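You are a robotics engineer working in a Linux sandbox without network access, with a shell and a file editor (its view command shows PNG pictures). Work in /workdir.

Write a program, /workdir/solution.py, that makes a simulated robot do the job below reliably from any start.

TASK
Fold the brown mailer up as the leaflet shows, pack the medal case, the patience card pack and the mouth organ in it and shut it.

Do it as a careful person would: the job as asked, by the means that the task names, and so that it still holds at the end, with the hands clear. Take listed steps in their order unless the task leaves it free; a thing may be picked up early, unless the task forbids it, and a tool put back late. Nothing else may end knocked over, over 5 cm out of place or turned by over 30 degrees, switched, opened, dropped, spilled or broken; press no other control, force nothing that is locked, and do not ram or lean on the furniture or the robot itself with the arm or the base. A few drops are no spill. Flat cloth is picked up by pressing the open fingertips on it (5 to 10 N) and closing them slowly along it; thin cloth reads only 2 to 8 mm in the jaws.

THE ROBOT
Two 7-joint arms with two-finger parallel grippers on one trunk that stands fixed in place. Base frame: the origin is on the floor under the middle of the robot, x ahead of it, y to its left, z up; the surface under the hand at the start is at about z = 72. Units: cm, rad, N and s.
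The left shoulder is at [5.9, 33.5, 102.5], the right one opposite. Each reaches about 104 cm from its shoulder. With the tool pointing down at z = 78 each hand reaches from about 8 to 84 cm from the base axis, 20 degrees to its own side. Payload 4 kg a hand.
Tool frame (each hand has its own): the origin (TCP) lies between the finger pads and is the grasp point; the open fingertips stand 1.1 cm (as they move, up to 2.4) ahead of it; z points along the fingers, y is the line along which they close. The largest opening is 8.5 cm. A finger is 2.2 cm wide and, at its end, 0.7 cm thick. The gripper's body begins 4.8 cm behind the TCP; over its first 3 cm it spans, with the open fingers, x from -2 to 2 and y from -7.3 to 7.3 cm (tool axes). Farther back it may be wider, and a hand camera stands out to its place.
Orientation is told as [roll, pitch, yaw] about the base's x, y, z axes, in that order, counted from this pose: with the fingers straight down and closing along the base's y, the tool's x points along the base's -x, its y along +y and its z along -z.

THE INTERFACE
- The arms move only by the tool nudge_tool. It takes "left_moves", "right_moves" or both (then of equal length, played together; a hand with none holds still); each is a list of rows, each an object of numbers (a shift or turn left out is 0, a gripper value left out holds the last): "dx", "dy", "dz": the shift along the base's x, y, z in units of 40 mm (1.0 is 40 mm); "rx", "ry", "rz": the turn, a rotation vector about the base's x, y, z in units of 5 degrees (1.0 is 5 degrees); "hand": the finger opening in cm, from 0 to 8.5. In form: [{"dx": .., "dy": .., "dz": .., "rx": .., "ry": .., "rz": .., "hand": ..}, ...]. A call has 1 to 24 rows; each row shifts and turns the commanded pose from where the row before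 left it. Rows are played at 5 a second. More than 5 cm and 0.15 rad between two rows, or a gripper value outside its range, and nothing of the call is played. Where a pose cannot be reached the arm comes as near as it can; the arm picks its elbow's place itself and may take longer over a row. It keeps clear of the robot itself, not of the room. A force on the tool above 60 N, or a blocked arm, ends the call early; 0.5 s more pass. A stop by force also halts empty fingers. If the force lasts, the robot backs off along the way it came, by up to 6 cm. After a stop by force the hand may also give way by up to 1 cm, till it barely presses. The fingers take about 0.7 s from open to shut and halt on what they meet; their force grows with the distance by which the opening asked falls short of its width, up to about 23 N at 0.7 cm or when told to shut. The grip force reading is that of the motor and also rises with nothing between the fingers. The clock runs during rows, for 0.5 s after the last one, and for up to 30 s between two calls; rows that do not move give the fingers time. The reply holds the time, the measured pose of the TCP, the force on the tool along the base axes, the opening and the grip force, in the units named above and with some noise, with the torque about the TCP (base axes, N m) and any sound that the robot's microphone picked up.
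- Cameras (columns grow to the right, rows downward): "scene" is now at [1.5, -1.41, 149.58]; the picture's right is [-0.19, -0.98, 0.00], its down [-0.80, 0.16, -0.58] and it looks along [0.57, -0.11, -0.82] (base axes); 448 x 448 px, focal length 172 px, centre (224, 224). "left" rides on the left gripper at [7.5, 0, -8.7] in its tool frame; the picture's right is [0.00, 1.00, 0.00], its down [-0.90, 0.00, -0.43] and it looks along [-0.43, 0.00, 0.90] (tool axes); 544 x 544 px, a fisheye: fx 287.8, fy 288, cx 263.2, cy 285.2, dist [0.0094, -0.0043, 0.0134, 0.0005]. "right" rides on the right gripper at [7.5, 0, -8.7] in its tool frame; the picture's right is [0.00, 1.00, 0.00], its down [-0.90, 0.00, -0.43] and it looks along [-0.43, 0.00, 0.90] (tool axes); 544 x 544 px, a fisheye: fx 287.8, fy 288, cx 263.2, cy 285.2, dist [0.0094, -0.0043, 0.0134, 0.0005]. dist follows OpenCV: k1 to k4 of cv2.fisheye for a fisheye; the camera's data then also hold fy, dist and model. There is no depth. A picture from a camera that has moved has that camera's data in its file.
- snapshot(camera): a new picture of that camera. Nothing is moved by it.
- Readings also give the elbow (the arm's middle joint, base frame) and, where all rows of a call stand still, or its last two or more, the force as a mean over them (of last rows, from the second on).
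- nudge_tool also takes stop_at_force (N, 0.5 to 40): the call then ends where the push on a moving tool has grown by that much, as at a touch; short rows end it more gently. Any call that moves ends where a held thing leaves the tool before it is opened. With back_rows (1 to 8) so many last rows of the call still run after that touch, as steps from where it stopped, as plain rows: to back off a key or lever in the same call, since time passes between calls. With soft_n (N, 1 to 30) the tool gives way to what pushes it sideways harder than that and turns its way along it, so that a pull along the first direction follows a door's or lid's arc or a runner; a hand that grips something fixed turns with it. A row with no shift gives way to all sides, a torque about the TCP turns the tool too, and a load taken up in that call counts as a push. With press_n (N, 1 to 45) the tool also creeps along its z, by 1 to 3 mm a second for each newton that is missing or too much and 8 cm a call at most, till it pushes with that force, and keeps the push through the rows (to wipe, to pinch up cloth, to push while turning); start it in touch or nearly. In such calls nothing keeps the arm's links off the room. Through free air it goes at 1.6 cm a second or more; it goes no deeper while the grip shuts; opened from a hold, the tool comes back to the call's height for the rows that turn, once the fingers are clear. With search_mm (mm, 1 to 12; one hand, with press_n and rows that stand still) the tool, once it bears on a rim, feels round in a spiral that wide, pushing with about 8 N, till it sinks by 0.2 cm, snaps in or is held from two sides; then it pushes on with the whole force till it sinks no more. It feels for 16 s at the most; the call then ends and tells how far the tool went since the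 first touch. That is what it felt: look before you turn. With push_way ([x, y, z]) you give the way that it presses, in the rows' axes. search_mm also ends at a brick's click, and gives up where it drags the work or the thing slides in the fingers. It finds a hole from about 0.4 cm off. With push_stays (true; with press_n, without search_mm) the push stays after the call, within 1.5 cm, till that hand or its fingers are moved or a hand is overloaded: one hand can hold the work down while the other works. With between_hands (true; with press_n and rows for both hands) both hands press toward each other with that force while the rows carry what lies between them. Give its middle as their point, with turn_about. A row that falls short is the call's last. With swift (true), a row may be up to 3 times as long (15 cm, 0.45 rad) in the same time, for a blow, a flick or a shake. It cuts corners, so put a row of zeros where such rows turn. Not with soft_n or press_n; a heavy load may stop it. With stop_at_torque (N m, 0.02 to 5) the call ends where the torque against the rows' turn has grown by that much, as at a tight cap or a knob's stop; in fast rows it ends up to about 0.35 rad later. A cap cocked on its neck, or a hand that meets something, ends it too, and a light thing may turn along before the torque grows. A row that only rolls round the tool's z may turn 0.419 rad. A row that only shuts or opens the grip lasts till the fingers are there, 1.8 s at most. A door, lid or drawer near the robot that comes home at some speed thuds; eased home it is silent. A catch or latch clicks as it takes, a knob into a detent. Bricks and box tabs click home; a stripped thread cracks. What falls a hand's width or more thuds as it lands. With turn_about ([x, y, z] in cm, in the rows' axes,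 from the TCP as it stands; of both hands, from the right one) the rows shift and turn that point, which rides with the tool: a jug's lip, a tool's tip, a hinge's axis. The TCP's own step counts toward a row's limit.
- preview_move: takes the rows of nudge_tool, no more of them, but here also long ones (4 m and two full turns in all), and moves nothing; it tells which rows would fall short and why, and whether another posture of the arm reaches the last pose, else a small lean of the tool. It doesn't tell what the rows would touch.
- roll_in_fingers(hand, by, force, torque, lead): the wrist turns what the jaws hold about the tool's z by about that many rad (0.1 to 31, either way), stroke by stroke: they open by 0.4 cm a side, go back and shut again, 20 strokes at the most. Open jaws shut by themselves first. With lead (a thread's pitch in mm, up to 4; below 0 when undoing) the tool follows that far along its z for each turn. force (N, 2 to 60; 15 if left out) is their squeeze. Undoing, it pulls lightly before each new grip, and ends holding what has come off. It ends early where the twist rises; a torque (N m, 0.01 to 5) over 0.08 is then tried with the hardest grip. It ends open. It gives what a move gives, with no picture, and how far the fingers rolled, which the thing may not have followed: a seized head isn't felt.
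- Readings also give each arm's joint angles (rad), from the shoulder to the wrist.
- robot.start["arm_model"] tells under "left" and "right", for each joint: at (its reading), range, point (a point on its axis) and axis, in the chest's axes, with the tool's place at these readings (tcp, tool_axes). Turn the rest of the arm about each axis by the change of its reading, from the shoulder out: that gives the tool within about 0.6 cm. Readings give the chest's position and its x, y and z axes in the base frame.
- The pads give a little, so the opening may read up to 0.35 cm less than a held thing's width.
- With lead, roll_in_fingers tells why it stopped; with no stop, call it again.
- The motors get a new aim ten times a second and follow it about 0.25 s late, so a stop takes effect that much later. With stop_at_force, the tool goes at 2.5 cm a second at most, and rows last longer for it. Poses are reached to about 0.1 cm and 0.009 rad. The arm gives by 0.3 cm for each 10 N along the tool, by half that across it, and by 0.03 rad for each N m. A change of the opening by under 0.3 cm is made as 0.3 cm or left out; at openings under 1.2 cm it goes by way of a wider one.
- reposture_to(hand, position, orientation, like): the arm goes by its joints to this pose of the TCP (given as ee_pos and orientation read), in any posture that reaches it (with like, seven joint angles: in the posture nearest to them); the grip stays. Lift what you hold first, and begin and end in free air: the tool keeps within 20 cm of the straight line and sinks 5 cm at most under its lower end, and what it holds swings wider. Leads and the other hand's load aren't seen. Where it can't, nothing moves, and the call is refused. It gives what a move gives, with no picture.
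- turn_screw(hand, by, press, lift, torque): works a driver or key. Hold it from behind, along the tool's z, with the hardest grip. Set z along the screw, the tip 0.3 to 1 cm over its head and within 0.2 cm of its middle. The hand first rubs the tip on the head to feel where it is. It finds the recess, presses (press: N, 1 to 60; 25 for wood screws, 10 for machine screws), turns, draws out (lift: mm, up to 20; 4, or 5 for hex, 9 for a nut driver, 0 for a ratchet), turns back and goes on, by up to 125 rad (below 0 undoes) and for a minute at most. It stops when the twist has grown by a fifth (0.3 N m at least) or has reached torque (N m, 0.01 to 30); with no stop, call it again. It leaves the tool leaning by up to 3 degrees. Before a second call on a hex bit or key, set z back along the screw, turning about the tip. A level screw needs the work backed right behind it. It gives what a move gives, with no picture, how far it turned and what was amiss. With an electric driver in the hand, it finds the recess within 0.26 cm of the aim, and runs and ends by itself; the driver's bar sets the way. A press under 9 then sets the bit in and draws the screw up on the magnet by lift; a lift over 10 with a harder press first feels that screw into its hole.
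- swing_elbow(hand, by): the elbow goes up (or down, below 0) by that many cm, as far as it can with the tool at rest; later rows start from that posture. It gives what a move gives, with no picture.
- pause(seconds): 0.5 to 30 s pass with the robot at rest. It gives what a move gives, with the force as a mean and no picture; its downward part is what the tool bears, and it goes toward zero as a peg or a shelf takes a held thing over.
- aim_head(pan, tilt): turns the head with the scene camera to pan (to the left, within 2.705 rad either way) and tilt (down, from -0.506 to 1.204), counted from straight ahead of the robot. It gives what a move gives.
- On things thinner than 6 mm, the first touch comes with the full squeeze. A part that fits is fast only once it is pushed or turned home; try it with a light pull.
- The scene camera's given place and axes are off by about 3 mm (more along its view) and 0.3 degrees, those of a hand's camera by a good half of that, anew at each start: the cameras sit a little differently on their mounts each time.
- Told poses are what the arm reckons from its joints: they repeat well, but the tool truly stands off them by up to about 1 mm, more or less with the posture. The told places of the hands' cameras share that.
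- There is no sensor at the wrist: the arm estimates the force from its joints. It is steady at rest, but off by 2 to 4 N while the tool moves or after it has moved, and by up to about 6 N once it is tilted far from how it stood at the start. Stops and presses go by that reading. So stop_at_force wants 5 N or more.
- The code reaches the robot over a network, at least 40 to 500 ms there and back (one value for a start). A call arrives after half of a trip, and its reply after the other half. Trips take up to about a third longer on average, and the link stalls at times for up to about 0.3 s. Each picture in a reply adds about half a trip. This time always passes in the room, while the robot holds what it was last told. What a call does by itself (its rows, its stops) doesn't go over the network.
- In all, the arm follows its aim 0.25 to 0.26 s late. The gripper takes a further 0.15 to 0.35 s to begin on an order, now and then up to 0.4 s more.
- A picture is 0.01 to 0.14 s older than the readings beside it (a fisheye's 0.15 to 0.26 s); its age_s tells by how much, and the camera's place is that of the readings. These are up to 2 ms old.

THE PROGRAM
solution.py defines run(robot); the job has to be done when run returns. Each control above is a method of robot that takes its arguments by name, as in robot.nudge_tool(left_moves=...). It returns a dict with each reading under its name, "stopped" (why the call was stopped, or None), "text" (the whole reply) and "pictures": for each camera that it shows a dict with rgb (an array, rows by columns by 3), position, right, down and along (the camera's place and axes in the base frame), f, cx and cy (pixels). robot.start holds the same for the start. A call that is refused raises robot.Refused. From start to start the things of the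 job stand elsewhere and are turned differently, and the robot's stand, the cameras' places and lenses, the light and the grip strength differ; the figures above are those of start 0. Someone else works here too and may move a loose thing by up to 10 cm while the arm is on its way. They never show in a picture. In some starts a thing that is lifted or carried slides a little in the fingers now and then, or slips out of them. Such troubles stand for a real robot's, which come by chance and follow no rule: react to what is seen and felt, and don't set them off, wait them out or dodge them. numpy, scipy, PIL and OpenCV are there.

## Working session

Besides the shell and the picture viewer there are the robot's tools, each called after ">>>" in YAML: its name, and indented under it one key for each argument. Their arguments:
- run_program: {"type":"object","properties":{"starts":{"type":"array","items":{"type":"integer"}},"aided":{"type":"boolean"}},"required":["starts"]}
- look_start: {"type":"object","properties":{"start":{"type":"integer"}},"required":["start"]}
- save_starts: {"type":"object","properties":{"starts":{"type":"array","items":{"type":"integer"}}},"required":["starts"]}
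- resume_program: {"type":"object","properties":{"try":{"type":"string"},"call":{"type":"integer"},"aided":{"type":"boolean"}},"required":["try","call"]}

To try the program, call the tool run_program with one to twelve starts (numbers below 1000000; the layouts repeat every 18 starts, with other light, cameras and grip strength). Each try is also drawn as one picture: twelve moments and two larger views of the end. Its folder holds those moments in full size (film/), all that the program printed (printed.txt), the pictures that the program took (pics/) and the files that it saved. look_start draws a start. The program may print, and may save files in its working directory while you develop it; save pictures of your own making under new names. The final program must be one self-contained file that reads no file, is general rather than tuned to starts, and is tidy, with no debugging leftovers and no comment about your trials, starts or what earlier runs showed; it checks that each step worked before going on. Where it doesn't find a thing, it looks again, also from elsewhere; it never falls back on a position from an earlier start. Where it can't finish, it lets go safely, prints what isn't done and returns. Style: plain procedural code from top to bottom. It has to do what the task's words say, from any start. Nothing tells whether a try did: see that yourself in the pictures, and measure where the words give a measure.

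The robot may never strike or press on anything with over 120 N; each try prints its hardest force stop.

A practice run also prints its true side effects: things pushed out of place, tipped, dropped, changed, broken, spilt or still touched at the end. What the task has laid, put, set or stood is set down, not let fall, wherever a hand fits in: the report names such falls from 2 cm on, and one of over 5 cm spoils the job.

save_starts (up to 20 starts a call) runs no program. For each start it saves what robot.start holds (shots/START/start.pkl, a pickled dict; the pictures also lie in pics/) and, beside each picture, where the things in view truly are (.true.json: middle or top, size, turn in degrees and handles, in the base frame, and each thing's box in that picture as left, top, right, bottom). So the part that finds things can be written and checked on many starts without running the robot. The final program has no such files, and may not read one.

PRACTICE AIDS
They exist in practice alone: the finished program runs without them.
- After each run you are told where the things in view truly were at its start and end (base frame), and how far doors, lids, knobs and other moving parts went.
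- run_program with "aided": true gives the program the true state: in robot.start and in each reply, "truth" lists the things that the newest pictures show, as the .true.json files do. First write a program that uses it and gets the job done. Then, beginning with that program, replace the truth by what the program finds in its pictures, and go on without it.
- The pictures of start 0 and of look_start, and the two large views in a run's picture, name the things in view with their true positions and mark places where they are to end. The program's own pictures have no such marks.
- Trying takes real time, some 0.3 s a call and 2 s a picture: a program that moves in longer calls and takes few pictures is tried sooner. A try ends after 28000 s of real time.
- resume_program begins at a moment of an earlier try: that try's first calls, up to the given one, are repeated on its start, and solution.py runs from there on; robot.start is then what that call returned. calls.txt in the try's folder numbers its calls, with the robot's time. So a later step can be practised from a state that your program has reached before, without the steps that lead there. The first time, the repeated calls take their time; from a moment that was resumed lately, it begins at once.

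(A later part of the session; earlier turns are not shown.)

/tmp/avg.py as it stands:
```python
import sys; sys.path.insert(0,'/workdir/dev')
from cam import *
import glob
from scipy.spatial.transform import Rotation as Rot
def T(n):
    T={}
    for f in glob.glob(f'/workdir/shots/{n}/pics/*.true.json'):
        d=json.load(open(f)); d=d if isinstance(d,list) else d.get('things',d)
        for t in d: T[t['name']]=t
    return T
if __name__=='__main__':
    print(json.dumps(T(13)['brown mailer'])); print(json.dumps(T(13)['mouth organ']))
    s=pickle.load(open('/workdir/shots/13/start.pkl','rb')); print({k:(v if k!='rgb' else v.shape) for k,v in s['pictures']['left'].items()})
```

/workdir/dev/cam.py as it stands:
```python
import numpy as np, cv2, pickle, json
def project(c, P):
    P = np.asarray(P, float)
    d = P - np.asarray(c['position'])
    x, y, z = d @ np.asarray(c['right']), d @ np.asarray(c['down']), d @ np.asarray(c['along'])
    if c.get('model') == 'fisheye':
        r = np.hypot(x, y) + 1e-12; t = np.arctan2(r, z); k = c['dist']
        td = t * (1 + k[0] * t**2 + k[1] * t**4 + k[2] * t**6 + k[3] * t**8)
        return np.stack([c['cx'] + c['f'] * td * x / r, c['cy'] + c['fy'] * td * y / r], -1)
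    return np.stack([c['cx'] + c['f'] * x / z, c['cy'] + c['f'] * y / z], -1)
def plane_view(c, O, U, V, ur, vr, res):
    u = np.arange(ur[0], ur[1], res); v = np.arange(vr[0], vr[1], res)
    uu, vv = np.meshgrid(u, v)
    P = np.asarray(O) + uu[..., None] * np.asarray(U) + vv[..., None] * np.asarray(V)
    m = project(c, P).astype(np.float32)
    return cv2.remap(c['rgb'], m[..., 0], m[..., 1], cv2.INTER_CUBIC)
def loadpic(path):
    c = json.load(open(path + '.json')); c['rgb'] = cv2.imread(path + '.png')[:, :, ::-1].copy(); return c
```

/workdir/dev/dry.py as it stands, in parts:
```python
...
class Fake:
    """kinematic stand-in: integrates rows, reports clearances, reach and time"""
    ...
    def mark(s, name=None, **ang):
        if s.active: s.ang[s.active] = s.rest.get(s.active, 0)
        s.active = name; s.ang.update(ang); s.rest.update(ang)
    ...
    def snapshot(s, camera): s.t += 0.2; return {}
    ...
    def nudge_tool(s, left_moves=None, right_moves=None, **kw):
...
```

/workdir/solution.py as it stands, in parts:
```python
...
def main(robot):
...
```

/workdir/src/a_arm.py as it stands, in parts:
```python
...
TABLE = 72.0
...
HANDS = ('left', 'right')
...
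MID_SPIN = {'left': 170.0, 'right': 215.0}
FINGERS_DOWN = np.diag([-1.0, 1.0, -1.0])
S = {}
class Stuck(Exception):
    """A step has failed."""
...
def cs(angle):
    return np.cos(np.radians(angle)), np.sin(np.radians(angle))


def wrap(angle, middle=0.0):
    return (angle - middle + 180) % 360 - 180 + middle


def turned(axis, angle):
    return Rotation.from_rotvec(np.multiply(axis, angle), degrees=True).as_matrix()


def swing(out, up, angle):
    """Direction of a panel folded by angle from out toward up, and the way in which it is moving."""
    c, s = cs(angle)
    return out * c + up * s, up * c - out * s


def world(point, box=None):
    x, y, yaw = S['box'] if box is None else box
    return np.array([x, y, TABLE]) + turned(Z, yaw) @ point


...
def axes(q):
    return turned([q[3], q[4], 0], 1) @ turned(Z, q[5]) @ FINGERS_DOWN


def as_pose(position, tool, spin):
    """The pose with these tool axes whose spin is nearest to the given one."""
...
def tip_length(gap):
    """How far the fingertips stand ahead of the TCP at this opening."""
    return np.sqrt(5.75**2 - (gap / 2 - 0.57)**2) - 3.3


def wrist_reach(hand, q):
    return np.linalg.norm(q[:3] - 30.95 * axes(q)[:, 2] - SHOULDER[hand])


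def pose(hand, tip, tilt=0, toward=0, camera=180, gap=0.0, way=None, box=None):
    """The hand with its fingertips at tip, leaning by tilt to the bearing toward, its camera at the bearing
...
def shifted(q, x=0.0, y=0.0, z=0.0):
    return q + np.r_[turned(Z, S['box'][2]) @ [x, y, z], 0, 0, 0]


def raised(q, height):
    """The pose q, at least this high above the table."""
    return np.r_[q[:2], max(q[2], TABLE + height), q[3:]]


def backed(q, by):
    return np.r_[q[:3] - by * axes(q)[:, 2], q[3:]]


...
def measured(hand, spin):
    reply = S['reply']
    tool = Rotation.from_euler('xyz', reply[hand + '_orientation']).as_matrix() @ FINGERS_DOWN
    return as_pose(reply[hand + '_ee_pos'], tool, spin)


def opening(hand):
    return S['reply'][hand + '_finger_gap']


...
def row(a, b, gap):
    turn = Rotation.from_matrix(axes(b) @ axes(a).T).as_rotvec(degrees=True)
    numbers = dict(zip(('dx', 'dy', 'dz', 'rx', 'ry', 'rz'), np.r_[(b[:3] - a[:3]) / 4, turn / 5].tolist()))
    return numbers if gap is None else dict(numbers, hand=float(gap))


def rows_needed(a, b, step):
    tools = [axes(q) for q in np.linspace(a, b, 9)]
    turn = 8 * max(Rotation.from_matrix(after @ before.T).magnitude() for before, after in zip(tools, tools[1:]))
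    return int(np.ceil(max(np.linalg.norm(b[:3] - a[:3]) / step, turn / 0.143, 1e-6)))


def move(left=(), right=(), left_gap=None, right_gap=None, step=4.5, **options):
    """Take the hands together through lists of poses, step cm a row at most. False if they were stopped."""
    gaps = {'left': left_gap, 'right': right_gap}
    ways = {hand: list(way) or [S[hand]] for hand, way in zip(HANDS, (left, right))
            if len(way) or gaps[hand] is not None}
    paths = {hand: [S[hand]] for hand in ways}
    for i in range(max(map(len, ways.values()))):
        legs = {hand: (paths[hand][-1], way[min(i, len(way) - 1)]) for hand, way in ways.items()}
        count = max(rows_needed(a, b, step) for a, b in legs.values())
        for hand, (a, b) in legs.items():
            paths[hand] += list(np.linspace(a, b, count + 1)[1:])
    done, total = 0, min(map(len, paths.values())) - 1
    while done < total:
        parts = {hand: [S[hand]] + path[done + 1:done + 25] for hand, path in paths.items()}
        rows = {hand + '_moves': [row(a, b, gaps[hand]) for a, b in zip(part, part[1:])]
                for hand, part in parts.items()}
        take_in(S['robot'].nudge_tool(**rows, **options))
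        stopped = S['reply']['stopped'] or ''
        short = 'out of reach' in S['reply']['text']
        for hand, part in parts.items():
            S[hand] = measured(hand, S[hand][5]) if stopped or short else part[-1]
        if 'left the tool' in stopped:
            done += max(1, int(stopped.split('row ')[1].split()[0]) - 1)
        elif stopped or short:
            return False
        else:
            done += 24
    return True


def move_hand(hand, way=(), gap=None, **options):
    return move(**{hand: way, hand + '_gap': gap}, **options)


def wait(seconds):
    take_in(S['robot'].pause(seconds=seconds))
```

```bash
cd /workdir/src; python3 - <<'E'
s=open('a_arm.py').read()
a=s.index('def move(left'); b=s.index('def move_hand')
s=s[:a]+'''def move(left=(), right=(), left_gap=None, right_gap=None, step=4.5, carrying=False, **options):
    """Take the hands together through lists of poses, by step cm a row at most.
    False where a touch that was asked for, or the loss of what is being carried, ends the move."""
    gaps = {'left': left_gap, 'right': right_gap}
    ways = {hand: list(way) or [S[hand]] for hand, way in zip(HANDS, (left, right))
            if len(way) or gaps[hand] is not None}
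    paths = {hand: [S[hand]] for hand in ways}
    for i in range(max(map(len, ways.values()))):
        legs = {hand: (paths[hand][-1], way[min(i, len(way) - 1)]) for hand, way in ways.items()}
        count = max(rows_needed(a, b, step) for a, b in legs.values())
        for hand, (a, b) in legs.items():
            paths[hand] += list(np.linspace(a, b, count + 1)[1:])
    while min(map(len, paths.values())) > 1:
        rows = {hand + '_moves': [row(a, b, gaps[hand]) for a, b in zip(path, path[1:25])]
                for hand, path in paths.items()}
        take_in(S['robot'].nudge_tool(**rows, **options))
        stopped = S['reply']['stopped']
        for hand, path in paths.items():
            S[hand] = measured(hand, S[hand][5]) if stopped else path[:25][-1]
            paths[hand] = path[24:]
        if stopped and (carrying or options):
            return False
        if stopped:
            raise Stuck(stopped)
    return True


'''+s[b:]
s=s.replace('''        for hand, path in paths.items():
            S[hand] = measured(hand, S[hand][5]) if stopped else path[:25][-1]
            paths[hand] = path[24:]
        if stopped and (carrying or options):
            return False
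        if stopped:
            raise Stuck(stopped)
''','''        panel_left = stopped and 'left the tool' in stopped and not carrying
        played = int(stopped.split('row ')[1].split()[0]) if panel_left else 24
        for hand, path in paths.items():
            reached = path[:played + 1][-1]
            S[hand] = measured(hand, reached[5]) if stopped else reached
            paths[hand] = [S[hand]] + path[played + (not stopped):]
        if stopped and not panel_left:
            if carrying or options:
                return False
            raise Stuck(stopped)
''')
open('a_arm.py','w').write(s)
E
cat > c_fold.py <<'E'

# ---------------------------------------------------------------- getting the flat blank to the table's edge

CENTROID, GYRATION = 6.1, 14.5
NOTCHES = ((6.55, 15.45, range(185, 256, 10)), (24.1, 9.3, range(195, 256, 10)))
RIGHT_CORNERS = np.array([(-12.8, -14.8, 0), (-5.3, -24.7, 0), (5.3, -24.7, 0), (21.4, -15, 0), (31.2, -7, 0)])


def misfit(box):
    """Under 1 where the front wall sticks out over the edge and both hands can get at it."""
    x, y, yaw = box
    return np.linalg.norm([(x - S['edge'] - 8.3) / 1.4, max(0, abs(yaw - 16) - 14) / 12, max(0, abs(y - 26) - 6) / 7])


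def right_end(box):
    return box[1] + (RIGHT_CORNERS @ turned(Z, box[2])[1]).min()


def shove_path(notch, bearing):
    """Where the blank slides to, cm by cm, when it is pushed steadily at the notch."""
    force = np.r_[cs(bearing), 0]
    spin = np.degrees(np.cross(notch - CENTROID * X, force)[2]) / GYRATION**2
    middle, yaw, path = world(CENTROID * X), S['box'][2], [S['box']]
    for _ in range(18):
        middle = middle + turned(Z, yaw + spin / 2) @ force
        yaw += spin
        path.append(np.r_[(middle - CENTROID * turned(Z, yaw)[:, 0])[:2], yaw])
    return path


def plan_shove():
    """The notch and the path that bring the blank nearest to its place and keep it off the things on the right."""
    limit = min(right_end(S['box']), 8)
    options = []
    for side in (1, -1):
        for x, y, bearings in NOTCHES:
            notch = np.array([x, y * side, 0])
            for bearing in bearings:
                path = shove_path(notch, bearing * side)
                swept = np.maximum.accumulate([max(0, limit - right_end(box)) for box in path])
                options += [(misfit(box) + 0.7 * swept[i] + 0.01 * abs(box[2] - path[0][2]), notch, path[:i + 1])
                            for i, box in enumerate(path) if i]
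    return min(options, key=lambda option: option[0])[1:]


def shove():
    """Push the blank once with the shut left fingertips in a notch of its outline."""
    notch, path = plan_shove()
    side = np.sign(notch[1])

    def pin(box, out, z):
        return pose('left', notch + [out, out * side, z], 35, 180 + 40 * side, 40 * side, way=-Z, box=box)

    move(left=[raised(pin(path[0], 1.1, 0), 10)], left_gap=0)
    look()
    if np.linalg.norm(world(notch) - world(notch, path[0])) > 0.7:
        return
    path = [box + S['box'] - path[0] for box in path]
    move(left=[pin(path[0], 1.1, 1.5)])
    move(left=[pin(path[0], 1.1, -0.15)] + [pin(box, 0, -0.15) for box in path], step=1.2)
    S['box'] = path[-1]
    move(left=[pin(path[-1], 0.5, 0.5), pin(path[-1], 0.5, 6), pose('left', [4.2, 0, 30], camera=0)])
    look(shift=5, turn=18)


def bring_to_edge():
    for _ in range(8):
        if misfit(S['box']) < 1:
            return
        shove()
    raise Stuck("the blank could not be brought to the table's edge")


# ---------------------------------------------------------------- folding the box

def pushing(hand, hinge, out, up, radius, angle, width=None, **style):
    """The shut fingertips against the underside of a panel that is folded by angle, radius from its hinge.
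    Where the fingers would cut the panel's free edge, width from the hinge, they lie on that edge instead."""
    along, way = swing(out, up, angle)
    q = pose(hand, hinge + radius * along - 0.15 * way, way=way, **style)
    ahead = turned(Z, -S['box'][2]) @ axes(q)[:, 2]
    if width and ahead @ way < 0:
        q = pose(hand, hinge + width * along - 0.15 * way + (width - radius) * ahead, way=way, **style)
    return q


def fold_front_wall():
    yaw = S['box'][2]
    y = np.clip(yaw, -5, 5)
    bearing = 180 + np.degrees(np.arcsin(np.clip((world([-13.2, y, 0])[1] - 12) / 24, 0, 0.85)))
    toward = np.clip(bearing, max(205, yaw + 180), 240) - yaw

    def at(angle):
        return pushing('right', np.array([-5.9, y, 0.15]), -X, Z, 5.8, angle, 7.3,
                       tilt=57, toward=toward, camera=toward - 180)

    hold = pose('left', [4.2, 0, -1.0], camera=0, gap=6)
    start = backed(at(-10), 4)
    move([shifted(hold, z=4), hold], [shifted(start, z=9), start], 6, 0)
    move(right=[at(angle) for angle in [*range(-10, 131, 10), *range(132, 159, 2)]])
    wait(4)
    move(right=[at(140), at(120), at(100), at(75), backed(at(75), 10)])
    move(left=[raised(hold, 12), raised(front_grip(270), 27)])
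    return look('front')['front'] > 65


def front_grip(camera, y=0, tilt=0, box=None):
    return pose('left', [-5.9, y, 4.3], tilt, camera, camera, box=box)


def take_front_wall(*grip):
    """Pinch the front wall with the left hand, which stands it upright and gives a handle on the mailer."""
    above = backed(front_grip(*grip), 6.5)
    move(left=[above, front_grip(*grip)], left_gap=5.5)
    move(left_gap=0)
    S['grip'] = grip
    S['angle']['front'] = 90
    if not 0.15 < opening('left') < 0.8:
        raise Stuck('the front wall is not between the fingers')


def let_go(hand):
    move_hand(hand, gap=4)
    move_hand(hand, [backed(S[hand], 6.5)])


def slide(*stops):
    """Slide the mailer by its front wall through these places, whose x counts from the table's edge."""
    way, spin = [], S['left'][5]
    for stop in stops:
        stop = np.add(stop, [S['edge'], 0, 0])
        for box in np.linspace(S['box'], stop, int(abs(stop[2] - S['box'][2]) / 20) + 2)[1:]:
            way.append(front_grip(*S['grip'], box=box))
            way[-1][5] = spin = wrap(way[-1][5], spin)
        S['box'] = stop
    move(left=way, step=3)
    S['box'][2] = wrap(S['box'][2], 140)


def fold_back_wall():
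    def at(angle):
        return pushing('left', np.array([5.9, 5.0, 0.15]), X, Z, 23.3, angle, 25.3, tilt=50, toward=0, camera=180)

    hold = pose('right', [-1, 16.4, -0.9], 48, 90, 270, 6, way=-Z)
    start = backed(at(-4), 4.5)
    move([shifted(start, z=12), start], [shifted(hold, z=11), shifted(hold, z=3)], 0, 6)
    move(right=[hold])
    move(left=[at(angle) for angle in np.linspace(-4, 141, 21)])
    wait(4)
    move(left=[at(angle) for angle in np.linspace(131, 70, 7)] + [backed(at(70), 5)])
    move(right=[shifted(hold, z=7), backed(shifted(hold, z=7), 7)])
    move(left=[raised(S['left'], 29), raised(front_grip(90), 29)], left_gap=5.5)
    return look('back')['back'] > 55


def fold_ear(wall, side):
    end = 1 if wall == 'back' else -1
    up, inward = swing(end * X, Z, S['angle'][wall])
    hinge = np.array([5.9 * end, 9.48 * side, 0.15]) + 3.3 * up

    def at(angle):
        skew = side * np.interp(angle, [0, 90], [0, 13]) * (end > 0)
        return pushing('right', hinge, side * Y, inward, 3.9, angle, 5.3,
                       tilt=55, toward=90 * side + skew, camera=180 + skew)

    first = -24 if end > 0 else -42
    move(right=[backed(at(first), 5.5), at(first)], right_gap=0)
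    move(right=[at(angle) for angle in np.linspace(first, 150, 13)[1:]])
    wait(4)
    move(right=[at(120), at(90), backed(at(80), 7)])
    name = f'{wall} ear {side}'
    return look(name)[name] > 65


def take_flap():
    """Stand the back wall upright by holding the tuck flap with the left hand."""
    def at(angle, radius=22.3):
        return pose('left', np.array([5.9, 3, 0.15]) + radius * swing(X, Z, angle)[0], 12, 90, 90)

    start = at(S['angle']['back'], 21.5)
    move(left=[raised(S['left'], 29), shifted(start, z=5.5), start], left_gap=8.5)
    move(left=[at((S['angle']['back'] + 90) / 2), at(90)], left_gap=4)
    move(left_gap=0)
    S['angle']['back'] = 90
    if not 0.15 < opening('left') < 0.8:
        raise Stuck('the flap is not between the fingers')


def roll_side_wall(side):
    """Raise the outer wall and roll the inner one over the ears with one finger of the open right hand."""
    out, gap = side * Y, 6.0

    def finger(tip, tilt, way):
        q = pose('right', tip, tilt, 90 * side, 180, gap)
        inner = swing(-out, Z, tilt)[0]
        return shifted(q, *(-inner * (gap / 2 + 0.35 + 0.35 * np.clip(12 * inner @ way, -1, 1))))

    def lifting(angle):
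        along, way = swing(out, Z, angle)
        return finger(9.82 * out + 0.15 * Z + np.interp(angle, [0, 30], [13.8, 12.6]) * along - 0.15 * way, 55, way)

    def rolling(angle):
        along, way = swing(Z, -out, angle)
        y, radius, tilt = (np.interp(angle, [0, 90, 160], values)
                           for values in ((9.8, 9.2, 9.2), (5.3, 4.8, 4.8), (55, 25, 0)))
        return finger(y * out + 7.45 * Z + radius * along - 0.15 * way, tilt, way)

    start = shifted(lifting(-8), y=2.5 * side)
    move(right=[shifted(start, z=7), start, lifting(-8)], right_gap=gap)
    move(right=[lifting(angle) for angle in range(0, 91, 10)])
    move(right=[rolling(angle) for angle in [*range(15, 151, 15), 160]], step=1.5)
    move(right=[pose('right', 9.2 * out + 0.75 * Z, gap=2.0)], right_gap=5, step=1.5)


def lock_side_wall(side):
    """Squeeze the double wall together and press on its top, so that its tabs click into their slots."""
    def at(z):
        return pose('right', [0, 9.45 * side, z], gap=1.0)

    S['clicks'] = 0
    move(right_gap=0)
    move(right=[at(0)], step=0.3)
    thickness = opening('right')
    move(right_gap=3)
    move(right=[at(9.5)])
    move(right_gap=0)
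    move(right=[at(8.3), at(7.9), at(7.5), at(7.1), at(6.7), at(6.7), at(10)])
    return thickness < 1.3 and S['clicks'] > 0


def park_right():
    move(right=[raised(S['right'], 20), np.array([S['edge'] - 4, -8, TABLE + 23, 0, 0, S['right'][5]])])


def fold_box():
    bring_to_edge()
    check(fold_front_wall(), 'front wall')
    take_front_wall(270)
    slide((14, 33, 60), (17.5, 27, 135))
    let_go('left')
    look()
    check(fold_back_wall(), 'back wall')
    take_front_wall(90)
    for wall in ('front', 'back'):
        check(fold_ear(wall, 1), 'ear')
    move(right=[backed(S['right'], 9)])
    slide((17, 33, 160), (17, 33, 270), (14.5, 28, 312))
    look('back')
    for wall in ('front', 'back'):
        check(fold_ear(wall, -1), 'ear')
    let_go('left')
    take_flap()
    look()
    roll_side_wall(-1)
    check(lock_side_wall(-1), 'side wall')
    look()
    park_right()
    let_go('left')
    move(left=[raised(S['left'], 29), raised(backed(front_grip(270, -3, 10), 6.5), 29)], left_gap=5.5)
    look('back')
    take_front_wall(270, -3, 10)
    slide((17, 33, 400), (14.5, 28, 495))
    look()
    roll_side_wall(1)
    check(lock_side_wall(1), 'side wall')
    look()
    park_right()
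    slide((12, 24, 70), (9, 20, 0))
    let_go('left')
    move(left=[raised(S['left'], 24)])
    look('back')

E
cat > d_pack.py <<'E'

# ---------------------------------------------------------------- packing

LEAN = 24


def gripping(name, foot, yaw, roll):
    """The right hand on a thing whose underside has its middle at foot, leaning along the thing and rolled with it."""
    _, width, height = THINGS[name]['size']
    thing = turned(Z, yaw) @ turned(X, roll)
    tool = thing @ turned(Y, -LEAN) @ turned(Z, 180) @ FINGERS_DOWN
    tip = foot + width / 2 * abs(cs(roll)[1]) * Z + thing @ [0.2, 0, height - 1.05]
    return as_pose(tip - tip_length(width) * tool[:, 2], tool, MID_SPIN['right'])


def plan_grasp(name, foot, yaw):
    most = np.degrees(np.arcsin(0.7 / THINGS[name]['size'][1]))
    options = [(gripping(name, foot, yaw + flip, roll), roll)
               for flip in (0, 180) for roll in np.linspace(-most, most, 5)]
    return min(options, key=lambda o: 20 * max(0, wrist_reach('right', o[0]) - 69) + 3 * abs(o[1])
               + abs(o[0][5] - 200) / 20)[0]


def holds(name):
    return abs(opening('right') - THINGS[name]['size'][1] + 0.1) < 0.45


def pick(name):
    width = THINGS[name]['size'][1]
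    move(right=[raised(S['right'], 14), np.array([60, -19, TABLE + 28, 0, 0, 180])], right_gap=8.5)
    grasp = plan_grasp(name, *find_thing(name))
    move(right=[raised(grasp, 11)])
    grasp = plan_grasp(name, *find_thing(name))
    move(right=[shifted(grasp, z=3)], right_gap=width + 2.4)
    move(right=[grasp], step=1.5)
    move(right_gap=0)
    return holds(name)


def put_in(name):
    width, y = THINGS[name]['size'][1], THINGS[name]['y']
    roll = 4.2 * y

    def at(height):
        foot = world([0.2, y - height * np.tan(np.radians(roll)), 0.35 + height])
        return gripping(name, foot, S['box'][2], roll)

    beside = shifted(at(9), -2, -20 - y)
    if not move(right=[shifted(S['right'], z=3), shifted(beside, z=-5), beside, at(9)], carrying=True):
        return False
    look()
    if not move(right=[at(9), at(0)], step=1.2, carrying=True):
        return False
    move(right_gap=width + 0.5)
    move(right=[at(9)])
    look()
    move(right=[beside])
    return True


def park_left():
    move(left=[raised(S['left'], 18), np.array([S['edge'] + 2, 47, TABLE + 23, 0, 0, S['left'][5]])])


def pack():
    park_left()
    for name in THINGS:
        for _ in range(3):
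            if check(pick(name), 'pick') and check(put_in(name), 'put'):
                break

E
cat > e_shut.py <<'E'

# ---------------------------------------------------------------- shutting

def on_lid(distance, y):
    """A point of the upright lid, at this distance from its hinge."""
    return np.array([5.9, y, 0.15]) + (7.3 + distance) * swing(X, Z, 89.5)[0]


def take_lid():
    q = pose('left', on_lid(7.6, 7.4), 48, 90, 90)
    move(left=[backed(q, 12), q], left_gap=5)
    move(left_gap=0)
    if not 0.15 < opening('left') < 0.8:
        raise Stuck('the lid is not between the fingers')


def fold_flap():
    def at(angle):
        tilt, toward, camera = (np.interp(angle, [0, 120], values) for values in ((35, 45), (235, 205), (10, 20)))
        return pushing('right', on_lid(11.45, -3), Z, -X, 4.8, angle, 6.55, tilt=tilt, toward=toward, camera=camera)

    move(right=[raised(S['right'], 30), shifted(at(-15), z=3.5), at(-15)], right_gap=0)
    move(right=[at(angle) for angle in np.linspace(-15, 122, 13)[1:]])
    wait(3)
    move(right=[at(90), at(55), backed(at(55), 4)])
    return look('flap')['flap'] > 50


def fold_wing(hand, side, most):
    skew = 10 if side > 0 else -22

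    def at(angle):
        return pushing(hand, on_lid(4.6, 8.7 * side), side * Y, -X, 4.9, angle, 6.3,
                       tilt=68, toward=90 * side + skew, camera=skew)

    start = backed(at(-28), 6)
    move_hand(hand, [shifted(start, -10, 2 * side, 4), start, at(-28)], 0)
    move_hand(hand, [at(angle) for angle in np.linspace(-28, most, 15)[1:]])
    wait(4)
    move_hand(hand, [at(125), at(95), backed(at(80), 7)])
    name = f'wing {side}'
    return look(name)[name] > 91


def steady_front_wall():
    q = pose('right', [-5.9, -3, 4.3], 15, 270, 270)
    move(right=[shifted(backed(q, 9), -3, -4), backed(q, 6), q], right_gap=4)
    move(right_gap=0)


def tuck_lid():
    """With one fingertip on the lid and one on the flap, curl the flap in behind the front wall and press the lid down."""
    gap = 4.6
    hinge = np.array([5.95, 0, 7.45])

    def astride(lid, corner):
        along, down = swing(X, Z, 180 - lid)
        inward = swing(X, Z, 360 - lid - corner)[1]
        ridge = hinge + 11.45 * along - 0.15 * (down + inward) / (1 + down @ inward)
        run_lid, run_flap = 1 / np.tan(np.radians([lid, lid + corner]))
        depth = gap / (run_lid - run_flap)
        return pose('left', ridge + [depth * run_lid - gap / 2, 0, -depth], camera=90, gap=gap)

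    def on_top(lid):
        along, down = swing(X, Z, 180 - lid)
        return pose('left', hinge + 7.9 * along - 0.15 * down - gap / 2 * X, camera=90, gap=gap)

    move(left=[raised(S['left'], 25), shifted(astride(90, 75), 0.5, 0, 6)], left_gap=gap)
    look('flap', 'wing 1', 'wing -1')
    start = shifted(astride(90, 75), 0.5)
    lids = (85, 75, 67, 60, 52, 45, 40, 34, 30, 26)
    move(left=[start] + [astride(lid, np.interp(lid, [45, 85], [67, 74])) for lid in lids], step=1)
    move(left=[on_top(lid) for lid in (22, 16, 10, 5, 0, -2)], step=0.7)
    move(left=[on_top(12), pose('left', [-4, 0, 26], camera=90)])
    return look('lid')['lid'] > 85


def shut():
    take_lid()
    check(fold_flap(), 'flap')
    check(fold_wing('right', -1, 170), 'wing')
    move(left_gap=5)
    move(left=[backed(S['left'], 12)])
    steady_front_wall()
    check(fold_wing('left', 1, 168), 'wing')
    move(right_gap=3)
    q = backed(S['right'], 4.5)
    move(right=[q, shifted(q, -5, -5, 2)])
    park_right()
    check(tuck_lid(), 'lid')

E
cat > b_see.py <<'E'

THINGS = {
    'medal case': {'size': (9.0, 5.0, 1.7), 'y': 4.35},
    'patience card pack': {'size': (6.8, 4.7, 1.7), 'y': -4.2},
    'mouth organ': {'size': (10.0, 2.7, 1.9), 'y': 0.0},
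}

E
cat > f_run.py <<'E'

def begin(robot):
    S.update(robot=robot, reply=robot.start, clicks=0, angle={})
    for hand, sign in zip(HANDS, (-1, 1)):
        S[hand] = measured(hand, 180 + sign * np.degrees(robot.start[hand + '_joint angles'][6]))

E
cat > z_dev.py <<'E'

# ---- dev
import json, sys, traceback
def print(*a):
    with open('log.txt', 'a') as f: f.write(' '.join(str(x) for x in a) + '\n')
def status(tag='', joints=False):
    r = S['reply']; s = f"{tag:10s} t={r['time']:.0f}"
    for h in HANDS:
        e = measured(h, S[h][5]) - S[h]
        s += f" |{h[0]} e{np.round(e[:3], 1).tolist()} F{np.round(r[h + '_force']).astype(int).tolist()} g{r[h + '_finger_gap']:.1f}"
    print(s.replace(', ', ',').replace('-0.0', '0').replace('0.0', '0'))
NAMES = {'front wall': 'front', 'back wall': 'back', 'lid': 'lid', 'tuck flap': 'flap'}
for _w, _s in (('left', 1), ('right', -1)):
    NAMES.update({f'{_w} front ear': f'front ear {_s}', f'{_w} back ear': f'back ear {_s}', f'{_w} outer wall': f'outer {_s}', f'{_w} wall top': f'top {_s}', f'{_w} inner wall': f'inner {_s}', f'{_w} lid wing': f'wing {_s}'})
TR = {}; TA = {}
def absorb(r):
    for t in r.get('truth', []):
        TR[t['name']] = t
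        if 'now' in t: TA[NAMES[t['name'].replace('brown mailer ', '')]] = t['now']
def true_box():
    m = TR['brown mailer']; return np.array([*m['centre'][:2], wrap(m['yaw'] + 90, S['box'][2] if 'box' in S else 0)])
def short(n): return {'front': 'F', 'back': 'B', 'lid': 'L', 'flap': 'T'}.get(n) or ''.join(w[0] for w in n.split()[:-1]) + ('L' if n.endswith(' 1') else 'R')
def record(tag, cams):
    for c in cams: absorb(S['robot'].snapshot(camera=c))
    with open('looks.jsonl', 'a') as f: f.write(json.dumps(dict(tag=tag, cams=cams, time=S['reply']['time'], guess=list(S.get('box', [0, 0, 0])), box=list(true_box()), tilt=TR['brown mailer']['tilt'], angle=TA, things={n: TR.get(n) for n in THINGS}, gaps=[opening(h) for h in HANDS])) + '\n')
LAST = {}
def look(*panels, **k):
    tag = sys._getframe(1).f_code.co_name
    record(tag, list(HANDS)); b = true_box()
    e = turned(Z, -b[2]) @ np.r_[(S['box'] - b)[:2], 0]
    print(f"  [{tag}] t={S['reply']['time']:.0f} {np.round(b, 1).tolist()} tilt {TR['brown mailer']['tilt']} guess off {e[0]:.1f},{e[1]:.1f},{S['box'][2] - b[2]:.0f} ", ' '.join(f'{short(n)}={a:.0f}' for n, a in TA.items() if abs(a - LAST.get(n, 0)) > 1.5 or n in panels))
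    LAST.update(TA); S['box'] = b
    for h in HANDS: S[h] = measured(h, S[h][5])
    for n in panels: S['angle'][n] = TA.get(n, 0)
    return S['angle']
def find_thing(name):
    record(name, ['right']); t = TR[name]; print('  ', name, t['centre'], t['yaw'], t['tilt'])
    return np.r_[t['centre'][:2], t['foot_top_z'][0]], t['yaw']
def check(ok, what):
    status(what + (' ok' if ok else ' FAILED')); return ok
_take_in = take_in
def take_in(r):
    _take_in(r)
    notes = [l[:150] for l in r['text'].split('\n') if not l.startswith(('time:', 'left_', 'right_', 'chest', 'head pan', 'left joints allow', 'right joints allow', 'stops so far'))]
    f = sys._getframe(2); f = f.f_back if f.f_code.co_name == 'move_hand' else f
    if notes: print('NOTE', f.f_code.co_name, f.f_lineno, notes)
    big = max(np.linalg.norm(r[h + '_force']) for h in HANDS)
    if big > 28: status(f'BIG {f.f_code.co_name} {f.f_lineno}')
def run(robot):
    begin(robot); absorb(robot.start)
    try: main(robot)
    except Exception: print(traceback.format_exc()[-600:])
E
cd ..; cat > mk <<'E'
#!/bin/bash
# usage: ./mk <<EOF (body of main)
cd /workdir; cat src/[a-f]_*.py src/z_dev.py > solution.py; echo "def main(robot):" >> solution.py; sed 's/^/    /' >> solution.py; python3 -m py_compile solution.py; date
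E
grep -h -o '"brown mailer [a-z ]*"' shots/*/pics/*.true.json | sort | uniq -c
```

```text
     54 "brown mailer back wall"
     54 "brown mailer front wall"
     54 "brown mailer inside"
     45 "brown mailer left back ear"
     54 "brown mailer left front ear"
     30 "brown mailer left inner wall"
     54 "brown mailer left outer wall"
     48 "brown mailer left wall top"
      6 "brown mailer lid"
     33 "brown mailer right back ear"
     54 "brown mailer right front ear"
     21 "brown mailer right inner wall"
     51 "brown mailer right outer wall"
     42 "brown mailer right wall top"
```

```bash
cd /workdir; cat > dev/dry2.py <<'E'
import sys,glob; sys.path.insert(0,'/workdir/dev'); sys.path.insert(0,'/tmp')
from dry import *
from avg import T
def load2(start=13, quiet=True):
    G={}; exec(''.join(open(f).read() for f in sorted(glob.glob('/workdir/src/[a-f]_*.py'))),G)
    F=Fake(G,start); S=G['S']; t=T(start); F.start['stopped']=None
    G['begin'](F); m=t['brown mailer']; S['box']=np.r_[m['centre'][:2],m['yaw']+90.]; S['edge']=40.
    REST={'front':85,'back':70,'flap':67,'lid':90}
    def look(*p,**k):
        for n in p: S['angle'][n]=REST.get(n,95)
        return S['angle']
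    G['look']=look; G['check']=lambda ok,w:True; G['opening']=lambda h:0.3
    G['find_thing']=lambda n:(np.r_[t[n]['centre'][:2],73.2],t[n]['yaw'])
    L=lambda s:'L' if s>0 else 'R'
    def wrapf(name,before=None,after=None,check=True):
        f=G[name]
        def g(*a,**k):
            builtins.print('--',name,a); old=F.check; F.check=check
            if before: before(*a)
            r=f(*a,**k); F.check=old
            if after: after(*a)
            return r
        G[name]=g
    off=lambda *a:F.mark(None)
    wrapf('shove',check=False); wrapf('slide',check=False)
    wrapf('fold_front_wall',lambda:F.mark('front'),off); wrapf('take_front_wall',None,lambda *a:F.mark(None,front=90))
    wrapf('fold_back_wall',lambda:F.mark('back'),lambda:F.mark(None,back=70))
    wrapf('fold_ear',lambda w,s:F.mark(w+'ear'+L(s)),off); wrapf('take_flap',None,lambda:F.mark(None,back=89))
    wrapf('roll_side_wall',lambda s:F.mark('outer'+L(s)),lambda s:F.mark(None,**{k+L(s):90 for k in('outer','top','inner','frontear','backear')}))
    wrapf('lock_side_wall'); wrapf('pick'); wrapf('put_in'); wrapf('take_lid'); wrapf('fold_flap',lambda:F.mark('flap'),off)
    wrapf('fold_wing',lambda h,s,m:F.mark('wing'+L(s)),off); wrapf('tuck_lid',check=False); wrapf('park_right'); wrapf('park_left'); wrapf('let_go')
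    return G,F
if __name__=='__main__':
    G,F=load2(int(sys.argv[1])); G['fold_box'](); G['pack'](); G['shut']()
E
python3 dev/dry2.py 14 | cut -c1-210
```

```text
-- shove ()
  1 t=4 n=14 l:56-63  
  2 t=5 n=2 l:62-62  
  3 t=10 n=24 l:58-62  
  4 t=14 n=16 l:52-57  
  5 t=17 n=11 l:52-57  
-- fold_front_wall ()
  6 t=22 n=19 l:47-56 r:40-52 angle=0.0@0 l:back/finger=0.59@18 l:back/pad=0.59@18 
  7 t=27 n=24 r:53-59 angle=-148.0@23 l:back/finger=0.59@23 l:back/pad=0.59@23 r:front/elbow=-0.0@1 r:front/knuckle=0.56@1 r:front/pivot=0.07@1 hands smallbox/pivot=1.11@15 hands smallbox/elbow=0.14@23 elbow,fi
  8 t=29 n=5 r:59-59 angle=-158.0@4 l:back/finger=0.59@4 l:back/pad=0.59@4 hands smallbox/elbow=0.07@0 pad
  9 t=35 n=7 r:45-58 angle=-140.0@0 l:back/finger=0.59@6 l:back/pad=0.59@6 hands smallbox/elbow=0.58@0 finger,pad
 10 t=39 n=14 l:46-48 angle=-82.5@0 
-- take_front_wall (270,)
 11 t=41 n=6 l:38-44 hands elbow/finger=1.33@5 
 12 t=42 n=1 l:38-38 l:front/finger=-0.0@0 l:front/pad=-0.0@0 hands elbow/finger=1.92@0 
-- slide ((14, 33, 60), (17.5, 27, 135))
 13 t=46 n=18 l:39-57  
-- let_go ('left',)
 14 t=47 n=1 l:57-57  
 15 t=48 n=2 l:58-58  
-- fold_back_wall ()
 16 t=52 n=16 l:29-54 r:40-44 angle=-162.05@15 l:lid/elbow=0.33@3 l:flap/elbow=0.0@3 l:flap/cam=0.0@4 r:wingL/elbow=0.49@4 r:wingL/pivot=0.45@4 r:wingL/knuckle=0.28@5 elbow,finger,cam,pad
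 17 t=53 n=1 r:40-40 angle=-82.5@0 r:topL/finger=-0.0@0 r:topL/pad=-0.0@0 r:innerL/finger=0.13@0 r:innerL/pad=0.1@0 
 18 t=58 n=22 l:29-40 angle=-141.01@21 r:topL/finger=-0.0@21 r:topL/pad=-0.0@21 r:innerL/finger=0.13@21 r:innerL/pad=0.1@0 pad
 19 t=65 n=9 l:29-38 angle=-131.05@0 r:topL/finger=-0.0@8 r:topL/pad=-0.0@8 r:innerL/finger=0.13@8 r:innerL/pad=0.1@0 pad
 20 t=67 n=4 r:35-40 angle=-159.65@0 pad
 21 t=70 n=14 l:33-64 angle=-82.5@0 
-- take_front_wall (90,)
 22 t=72 n=6 l:57-62  
 23 t=73 n=1 l:57-57 l:front/finger=0.55@0 l:front/pad=-0.0@0 
-- fold_ear ('front', 1)
 24 t=77 n=14 r:34-41 angle=0.0@0 l:front/finger=0.55@13 l:front/pad=-0.0@13 
 25 t=80 n=12 r:39-46 angle=-149.99@11 l:front/finger=0.55@11 l:front/pad=-0.0@11 pad
 26 t=86 n=4 r:36-45 angle=-120.01@0 l:front/finger=0.55@3 l:front/pad=-0.0@3 pad
-- fold_ear ('back', 1)
 27 t=87 n=6 r:36-43 angle=0.0@0 l:front/finger=0.55@5 l:front/pad=-0.0@5 
 28 t=91 n=12 r:41-47 angle=-150.01@11 l:front/finger=0.55@11 l:front/pad=-0.0@11 finger,pad
 29 t=96 n=4 r:36-46 angle=-119.99@0 l:front/finger=0.55@3 l:front/pad=-0.0@3 pad
 30 t=98 n=2 r:29-33 l:front/finger=0.55@1 l:front/pad=-0.0@1 
-- slide ((17, 33, 160), (17, 33, 270), (14.5, 28, 312))
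 31 t=103 n=24 l:49-57  
 32 t=105 n=4 l:45-48  
-- fold_ear ('front', -1)
 33 t=110 n=23 r:29-46 angle=0.0@0 l:front/finger=0.55@22 l:front/pad=-0.0@22 
 34 t=113 n=12 r:42-47 angle=-150.01@11 l:front/finger=0.55@11 l:front/pad=-0.0@11 pad
 35 t=119 n=4 r:38-45 angle=-119.99@0 l:front/finger=0.55@3 l:front/pad=-0.0@3 pad
-- fold_ear ('back', -1)
 36 t=121 n=6 r:33-38 angle=0.0@0 l:front/finger=0.55@5 l:front/pad=-0.0@5 
 37 t=124 n=12 r:38-48 angle=-149.99@11 l:front/finger=0.55@11 l:front/pad=-0.0@11 finger,pad
 38 t=130 n=4 r:37-47 angle=-120.01@0 l:front/finger=0.55@3 l:front/pad=-0.0@3 pad
-- let_go ('left',)
 39 t=131 n=1 l:45-45  
 40 t=132 n=2 l:46-47  
-- take_flap ()
 41 t=135 n=11 l:48-71!  
 42 t=136 n=2 l:65-67 l:flap/finger=-0.0@0 l:flap/pad=0.3@0 
 43 t=137 n=1 l:65-65  
-- roll_side_wall (-1,)
 44 t=139 n=6 r:28-34 angle=-41.73@0 l:flap/knuckle=0.34@5 l:flap/finger=0.11@5 l:flap/pad=-0.0@5 l:flap/pivot=0.44@0 r:innerR/knuckle=0.54@0 r:innerR/pivot=0.54@0 finger
 45 t=142 n=10 r:31-41 angle=-90.01@9 l:flap/knuckle=0.34@9 l:flap/finger=0.11@9 l:flap/pad=-0.0@9 l:flap/pivot=0.44@0 finger,pad
 46 t=144 n=11 r:43-68 angle=-141.44@9 l:flap/knuckle=0.34@10 l:flap/finger=0.11@10 l:flap/pad=-0.0@10 l:flap/pivot=0.44@0 r:frontearR/pad=-0.0@6 r:backearR/pad=-0.0@6 r:frontearR/finger=0.4@5 r:backearR/finger
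 47 t=146 n=2 r:69-69 angle=-168.69@1 l:flap/knuckle=0.34@1 l:flap/finger=0.11@1 l:flap/pad=-0.0@1 l:flap/pivot=0.44@0 r:lid/smallbox=0.55@1 r:wingR/smallbox=0.54@1 pad
-- lock_side_wall (-1,)
 48 t=147 n=1 r:69-69 l:flap/knuckle=0.34@0 l:flap/finger=0.11@0 l:flap/pad=-0.0@0 l:flap/pivot=0.44@0 r:frontearR/knuckle=-0.0@0 r:frontearR/finger=0.27@0 r:frontearR/pad=-0.0@0 r:frontearR/pivot=-0.0@0 r:back
 49 t=148 n=3 r:69-69 l:flap/knuckle=0.34@2 l:flap/finger=0.11@2 l:flap/pad=-0.0@2 l:flap/pivot=0.44@0 r:frontearR/knuckle=-0.0@1 r:frontearR/finger=0.35@0 r:frontearR/pad=-0.0@2 r:frontearR/pivot=-0.0@1 r:back
 50 t=149 n=1 r:69-69 l:flap/knuckle=0.34@0 l:flap/finger=0.11@0 l:flap/pad=-0.0@0 l:flap/pivot=0.44@0 r:lid/smallbox=0.54@0 r:wingR/smallbox=0.53@0 r:outerR/palm=0.6@0 r:topR/palm=0.45@0 r:innerR/palm=0.6@0 
 51 t=150 n=3 r:69-70 l:flap/knuckle=0.34@2 l:flap/finger=0.11@2 l:flap/pad=-0.0@2 l:flap/pivot=0.44@0 r:lid/smallbox=0.59@0 r:wingR/smallbox=0.58@0 
 52 t=151 n=1 r:70-70 l:flap/knuckle=0.34@0 l:flap/finger=0.11@0 l:flap/pad=-0.0@0 l:flap/pivot=0.44@0 
 53 t=153 n=7 r:70-70 l:flap/knuckle=0.34@6 l:flap/finger=0.11@6 l:flap/pad=-0.0@6 l:flap/pivot=0.44@0 r:outerR/pad=-0.0@5 r:topR/pad=-0.0@5 r:innerR/pad=-0.0@5 r:topR/finger=0.33@5 r:outerR/finger=0.18@5 r:inn
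-- park_right ()
 54 t=156 n=10 r:46-72! l:flap/knuckle=0.34@9 l:flap/finger=0.11@9 l:flap/pad=-0.0@9 l:flap/pivot=0.44@0 
-- let_go ('left',)
 55 t=157 n=1 l:65-65  
 56 t=158 n=2 l:67-68  
 57 t=164 n=24 l:48-68  
-- take_front_wall (270, -3, 10)
 58 t=166 n=6 l:39-46  
 59 t=167 n=1 l:39-39 l:front/knuckle=0.44@0 l:front/finger=0.55@0 l:front/pad=-0.0@0 l:front/pivot=0.53@0 
-- slide ((17, 33, 400), (14.5, 28, 495))
 60 t=172 n=24 l:40-60  
 61 t=174 n=6 l:59-60  
-- roll_side_wall (1,)
 62 t=180 n=24 r:26-45! angle=0.0@0 l:front/knuckle=0.44@23 l:front/finger=0.55@23 l:front/pad=-0.0@23 l:front/pivot=0.53@23 
 63 t=181 n=2 r:30-32 angle=0.0@0 l:front/knuckle=0.44@1 l:front/finger=0.55@1 l:front/pad=-0.0@1 l:front/pivot=0.53@1 r:table/pad=-2.11@1 
 64 t=184 n=10 r:30-40 angle=-90.01@9 l:front/knuckle=0.44@9 l:front/finger=0.55@9 l:front/pad=-0.0@9 l:front/pivot=0.53@9 r:table/pad=0.0@0 finger,pad
 65 t=187 n=11 r:43-68 angle=-141.44@9 l:front/knuckle=0.44@10 l:front/finger=0.55@10 l:front/pad=-0.0@10 l:front/pivot=0.53@10 r:frontearL/pad=-0.0@6 r:backearL/pad=-0.0@6 r:frontearL/finger=0.39@5 r:backearL/
 66 t=188 n=2 r:69-69 angle=-168.69@1 l:front/knuckle=0.44@1 l:front/finger=0.55@1 l:front/pad=-0.0@1 l:front/pivot=0.53@1 l:innerL/finger=-0.0@0 l:innerL/pad=-0.0@0 r:lid/smallbox=0.54@1 r:wingL/smallbox=0.55@
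-- lock_side_wall (1,)
 67 t=189 n=1 r:69-69 l:front/knuckle=0.44@0 l:front/finger=0.55@0 l:front/pad=-0.0@0 l:front/pivot=0.53@0 r:frontearL/knuckle=-0.0@0 r:frontearL/finger=0.27@0 r:frontearL/pad=-0.0@0 r:frontearL/pivot=-0.0@0 r:
 68 t=190 n=3 r:69-69 l:front/knuckle=0.44@2 l:front/finger=0.55@2 l:front/pad=-0.0@2 l:front/pivot=0.53@2 r:frontearL/knuckle=-0.0@2 r:frontearL/finger=0.35@0 r:frontearL/pad=-0.0@2 r:frontearL/pivot=-0.0@2 r:
 69 t=191 n=1 r:69-69 l:front/knuckle=0.44@0 l:front/finger=0.55@0 l:front/pad=-0.0@0 l:front/pivot=0.53@0 r:lid/smallbox=0.53@0 r:wingL/smallbox=0.53@0 r:outerL/palm=0.6@0 r:topL/palm=0.45@0 r:innerL/palm=0.6@
 70 t=192 n=3 r:69-70 l:front/knuckle=0.44@2 l:front/finger=0.55@2 l:front/pad=-0.0@2 l:front/pivot=0.53@2 r:lid/smallbox=0.58@0 r:wingL/smallbox=0.59@0 
 71 t=193 n=1 r:70-70 l:front/knuckle=0.44@0 l:front/finger=0.55@0 l:front/pad=-0.0@0 l:front/pivot=0.53@0 
 72 t=195 n=7 r:70-70 l:front/knuckle=0.44@6 l:front/finger=0.55@6 l:front/pad=-0.0@6 l:front/pivot=0.53@6 r:outerL/pad=-0.0@5 r:topL/pad=-0.0@5 r:innerL/pad=-0.0@5 r:topL/finger=0.33@5 r:outerL/finger=0.18@5 r
-- park_right ()
 73 t=198 n=10 r:46-72! l:front/knuckle=0.44@9 l:front/finger=0.55@9 l:front/pad=-0.0@9 l:front/pivot=0.53@9 
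-- slide ((12, 24, 70), (9, 20, 0))
 74 t=203 n=20 l:44-59  
-- let_go ('left',)
 75 t=204 n=1 l:44-44  
 76 t=205 n=2 l:45-46  
 77 t=206 n=3 l:47-50  
-- park_left ()
 78 t=209 n=9 l:44-50  
-- pick ('medal case',)
 79 t=211 n=7 r:46-63  
 80 t=214 n=12 r:63-69  
 81 t=215 n=1 r:68-68  
 82 t=216 n=2 r:68-68  
 83 t=217 n=1 r:68-68  
-- put_in ('medal case',)
 84 t=222 n=21 r:35-68  
 85 t=225 n=9 r:55-57  
 86 t=226 n=1 r:57-57 r:innerL/elbow=0.51@0 r:innerL/pivot=0.53@0 
 87 t=227 n=3 r:55-56  
 88 t=229 n=6 r:36-52  
-- pick ('patience card pack',)
 89 t=231 n=7 r:36-63  
 90 t=234 n=10 r:56-62  
 91 t=235 n=1 r:55-55  
 92 t=236 n=2 r:55-55  
 93 t=237 n=1 r:55-55  
-- put_in ('patience card pack',)
 94 t=241 n=17 r:46-69  
 95 t=244 n=9 r:66-69  
 96 t=245 n=1 r:66-66  
 97 t=246 n=3 r:67-69  
 98 t=247 n=4 r:54-65  
-- pick ('mouth organ',)
 99 t=250 n=8 r:54-63  
100 t=253 n=12 r:50-61  
101 t=254 n=1 r:49-49  
102 t=255 n=2 r:49-49  
103 t=256 n=1 r:49-49  
-- put_in ('mouth organ',)
104 t=261 n=20 r:41-62  
105 t=263 n=9 r:61-62  
106 t=264 n=1 r:61-61  
107 t=265 n=2 r:62-62  
108 t=267 n=5 r:45-59  
-- take_lid ()
109 t=273 n=24 l:46-58  
110 t=274 n=2 l:53-55  
111 t=275 n=1 l:53-53 l:lid/knuckle=0.38@0 l:lid/finger=0.37@0 l:lid/pad=-0.0@0 l:wingL/knuckle=-0.0@0 l:wingL/finger=0.37@0 l:wingL/pad=-0.0@0 l:wingL/pivot=0.05@0 
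-- fold_flap ()
112 t=278 n=10 r:46-60 angle=0.0@0 l:lid/knuckle=0.38@9 l:lid/finger=0.37@0 l:lid/pad=-0.0@9 l:wingL/knuckle=-0.0@9 l:wingL/finger=0.37@0 l:wingL/pad=-0.0@9 l:wingL/pivot=0.05@0 r:flap/knuckle=0.56@9 
113 t=281 n=12 r:49-58 angle=-121.98@11 l:lid/knuckle=0.38@11 l:lid/finger=0.37@0 l:lid/pad=-0.0@11 l:wingL/knuckle=-0.0@11 l:wingL/finger=0.37@0 l:wingL/pad=-0.0@11 l:wingL/pivot=0.05@0 l:flap/finger=0.41@11 f
114 t=285 n=3 r:49-51 angle=-90.97@0 l:lid/knuckle=0.38@2 l:lid/finger=0.37@0 l:lid/pad=-0.0@2 l:wingL/knuckle=-0.0@2 l:wingL/finger=0.37@0 l:wingL/pad=-0.0@2 l:wingL/pivot=0.05@0 pad
-- fold_wing ('right', -1, 170)
115 t=289 n=13 r:30-46 angle=0.0@0 l:lid/knuckle=0.38@12 l:lid/finger=0.37@0 l:lid/pad=-0.0@12 l:wingL/knuckle=-0.0@12 l:wingL/finger=0.37@0 l:wingL/pad=-0.0@12 l:wingL/pivot=0.05@0 
116 t=292 n=14 r:37-43 angle=-168.8@13 l:lid/knuckle=0.38@13 l:lid/finger=0.37@0 l:lid/pad=-0.0@13 l:wingL/knuckle=-0.0@13 l:wingL/finger=0.37@0 l:wingL/pad=-0.0@13 l:wingL/pivot=0.05@0 finger,pad
117 t=298 n=4 r:33-38 angle=-124.33@0 l:lid/knuckle=0.38@3 l:lid/finger=0.37@0 l:lid/pad=-0.0@3 l:wingL/knuckle=-0.0@3 l:wingL/finger=0.37@0 l:wingL/pad=-0.0@3 l:wingL/pivot=0.05@0 pad
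118 t=299 n=1 l:53-53  
119 t=300 n=3 l:55-58  
120 t=304 n=15 r:33-56 r:flap/elbow=0.58@12 
121 t=305 n=1 r:56-56 r:front/knuckle=0.24@0 r:front/finger=0.55@0 r:front/pad=-0.0@0 r:front/pivot=0.36@0 
-- fold_wing ('left', 1, 168)
122 t=309 n=16 l:53-59 angle=0.0@0 r:front/knuckle=0.24@0 r:front/finger=0.55@15 r:front/pad=-0.0@15 r:front/pivot=0.36@15 
123 t=312 n=14 l:45-56 angle=-166.89@13 r:front/knuckle=0.24@0 r:front/finger=0.55@13 r:front/pad=-0.0@13 r:front/pivot=0.36@13 finger,pad
124 t=318 n=4 l:45-51 angle=-124.32@0 r:front/knuckle=0.24@0 r:front/finger=0.55@3 r:front/pad=-0.0@3 r:front/pivot=0.36@3 pad
125 t=319 n=1 r:56-56  
126 t=321 n=4 r:50-56  
-- park_right ()
127 t=323 n=7 r:46-52  
-- tuck_lid ()
128 t=327 n=16 l:49-56  
129 t=332 n=21 l:45-56  
130 t=334 n=9 l:42-44  
131 t=336 n=5 l:43-50  
```

```bash
cd /workdir; python3 - <<'E'
s=open('src/c_fold.py').read()
s=s.replace("hold = pose('left', [4.2, 0, -1.0], camera=0, gap=6)","hold = pose('left', [4.6, 0, -1.0], 12, 0, 0, 6, way=-Z)")
s=s.replace("""    def at(angle, radius=22.3):
        return pose('left', np.array([5.9, 3, 0.15]) + radius * swing(X, Z, angle)[0], 12, 90, 90)

    start = at(S['angle']['back'], 21.5)
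    move(left=[raised(S['left'], 29), shifted(start, z=5.5), start], left_gap=8.5)
    move(left=[at((S['angle']['back'] + 90) / 2), at(90)], left_gap=4)
""","""    def at(angle, radius, tilt):
        return pose('left', np.array([5.9, 3, 0.15]) + radius * swing(X, Z, angle)[0], tilt, 90, 90)

    start = at(S['angle']['back'], 21.5, 0)
    move(left=[raised(S['left'], 29), shifted(start, z=5.5), start], left_gap=8.5)
    move(left=[at((S['angle']['back'] + 90) / 2, 22.3, 6), at(90, 22.3, 12)], left_gap=4)
""")
s=s.replace("at(6.7), at(6.7), at(10)])","at(6.7), at(6.7), at(10)])\n    move(right=[pose('right', [-1, 11 * side, 19], 15, 90 * side)])")
s=s.replace("(14.5, 28, 495)","(14, 28, 495)").replace("S['edge'] - 4, -8,","S['edge'] - 4, -5,")
open('src/c_fold.py','w').write(s)
E
python3 dev/dry2.py 14 | cut -c1-210 | grep -E "hands|!|table"; ./mk <<'E'
S['edge'] = 40.0; S['box'] = true_box(); print(S['box'], list(robot.start))
fold_box(); pack(); shut(); wait(2); look(); record('end', ['scene'])
E
```

```text
  7 t=27 n=24 r:53-59 angle=-148.0@23 r:front/elbow=-0.0@1 r:front/pivot=0.07@1 r:front/knuckle=0.56@1 hands smallbox/elbow=1.79@23 pad,finger,elbow
  8 t=29 n=5 r:59-59 angle=-158.0@4 hands smallbox/elbow=1.77@0 pad
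 11 t=41 n=6 l:38-44 hands elbow/finger=1.33@5 
 12 t=42 n=1 l:38-38 l:front/pad=-0.0@0 l:front/finger=-0.0@0 hands elbow/finger=1.92@0 
 63 t=181 n=24 r:26-46! angle=0.0@0 l:front/pad=-0.0@23 l:front/knuckle=0.44@23 l:front/finger=0.55@23 l:front/pivot=0.53@23 
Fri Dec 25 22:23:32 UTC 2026
```

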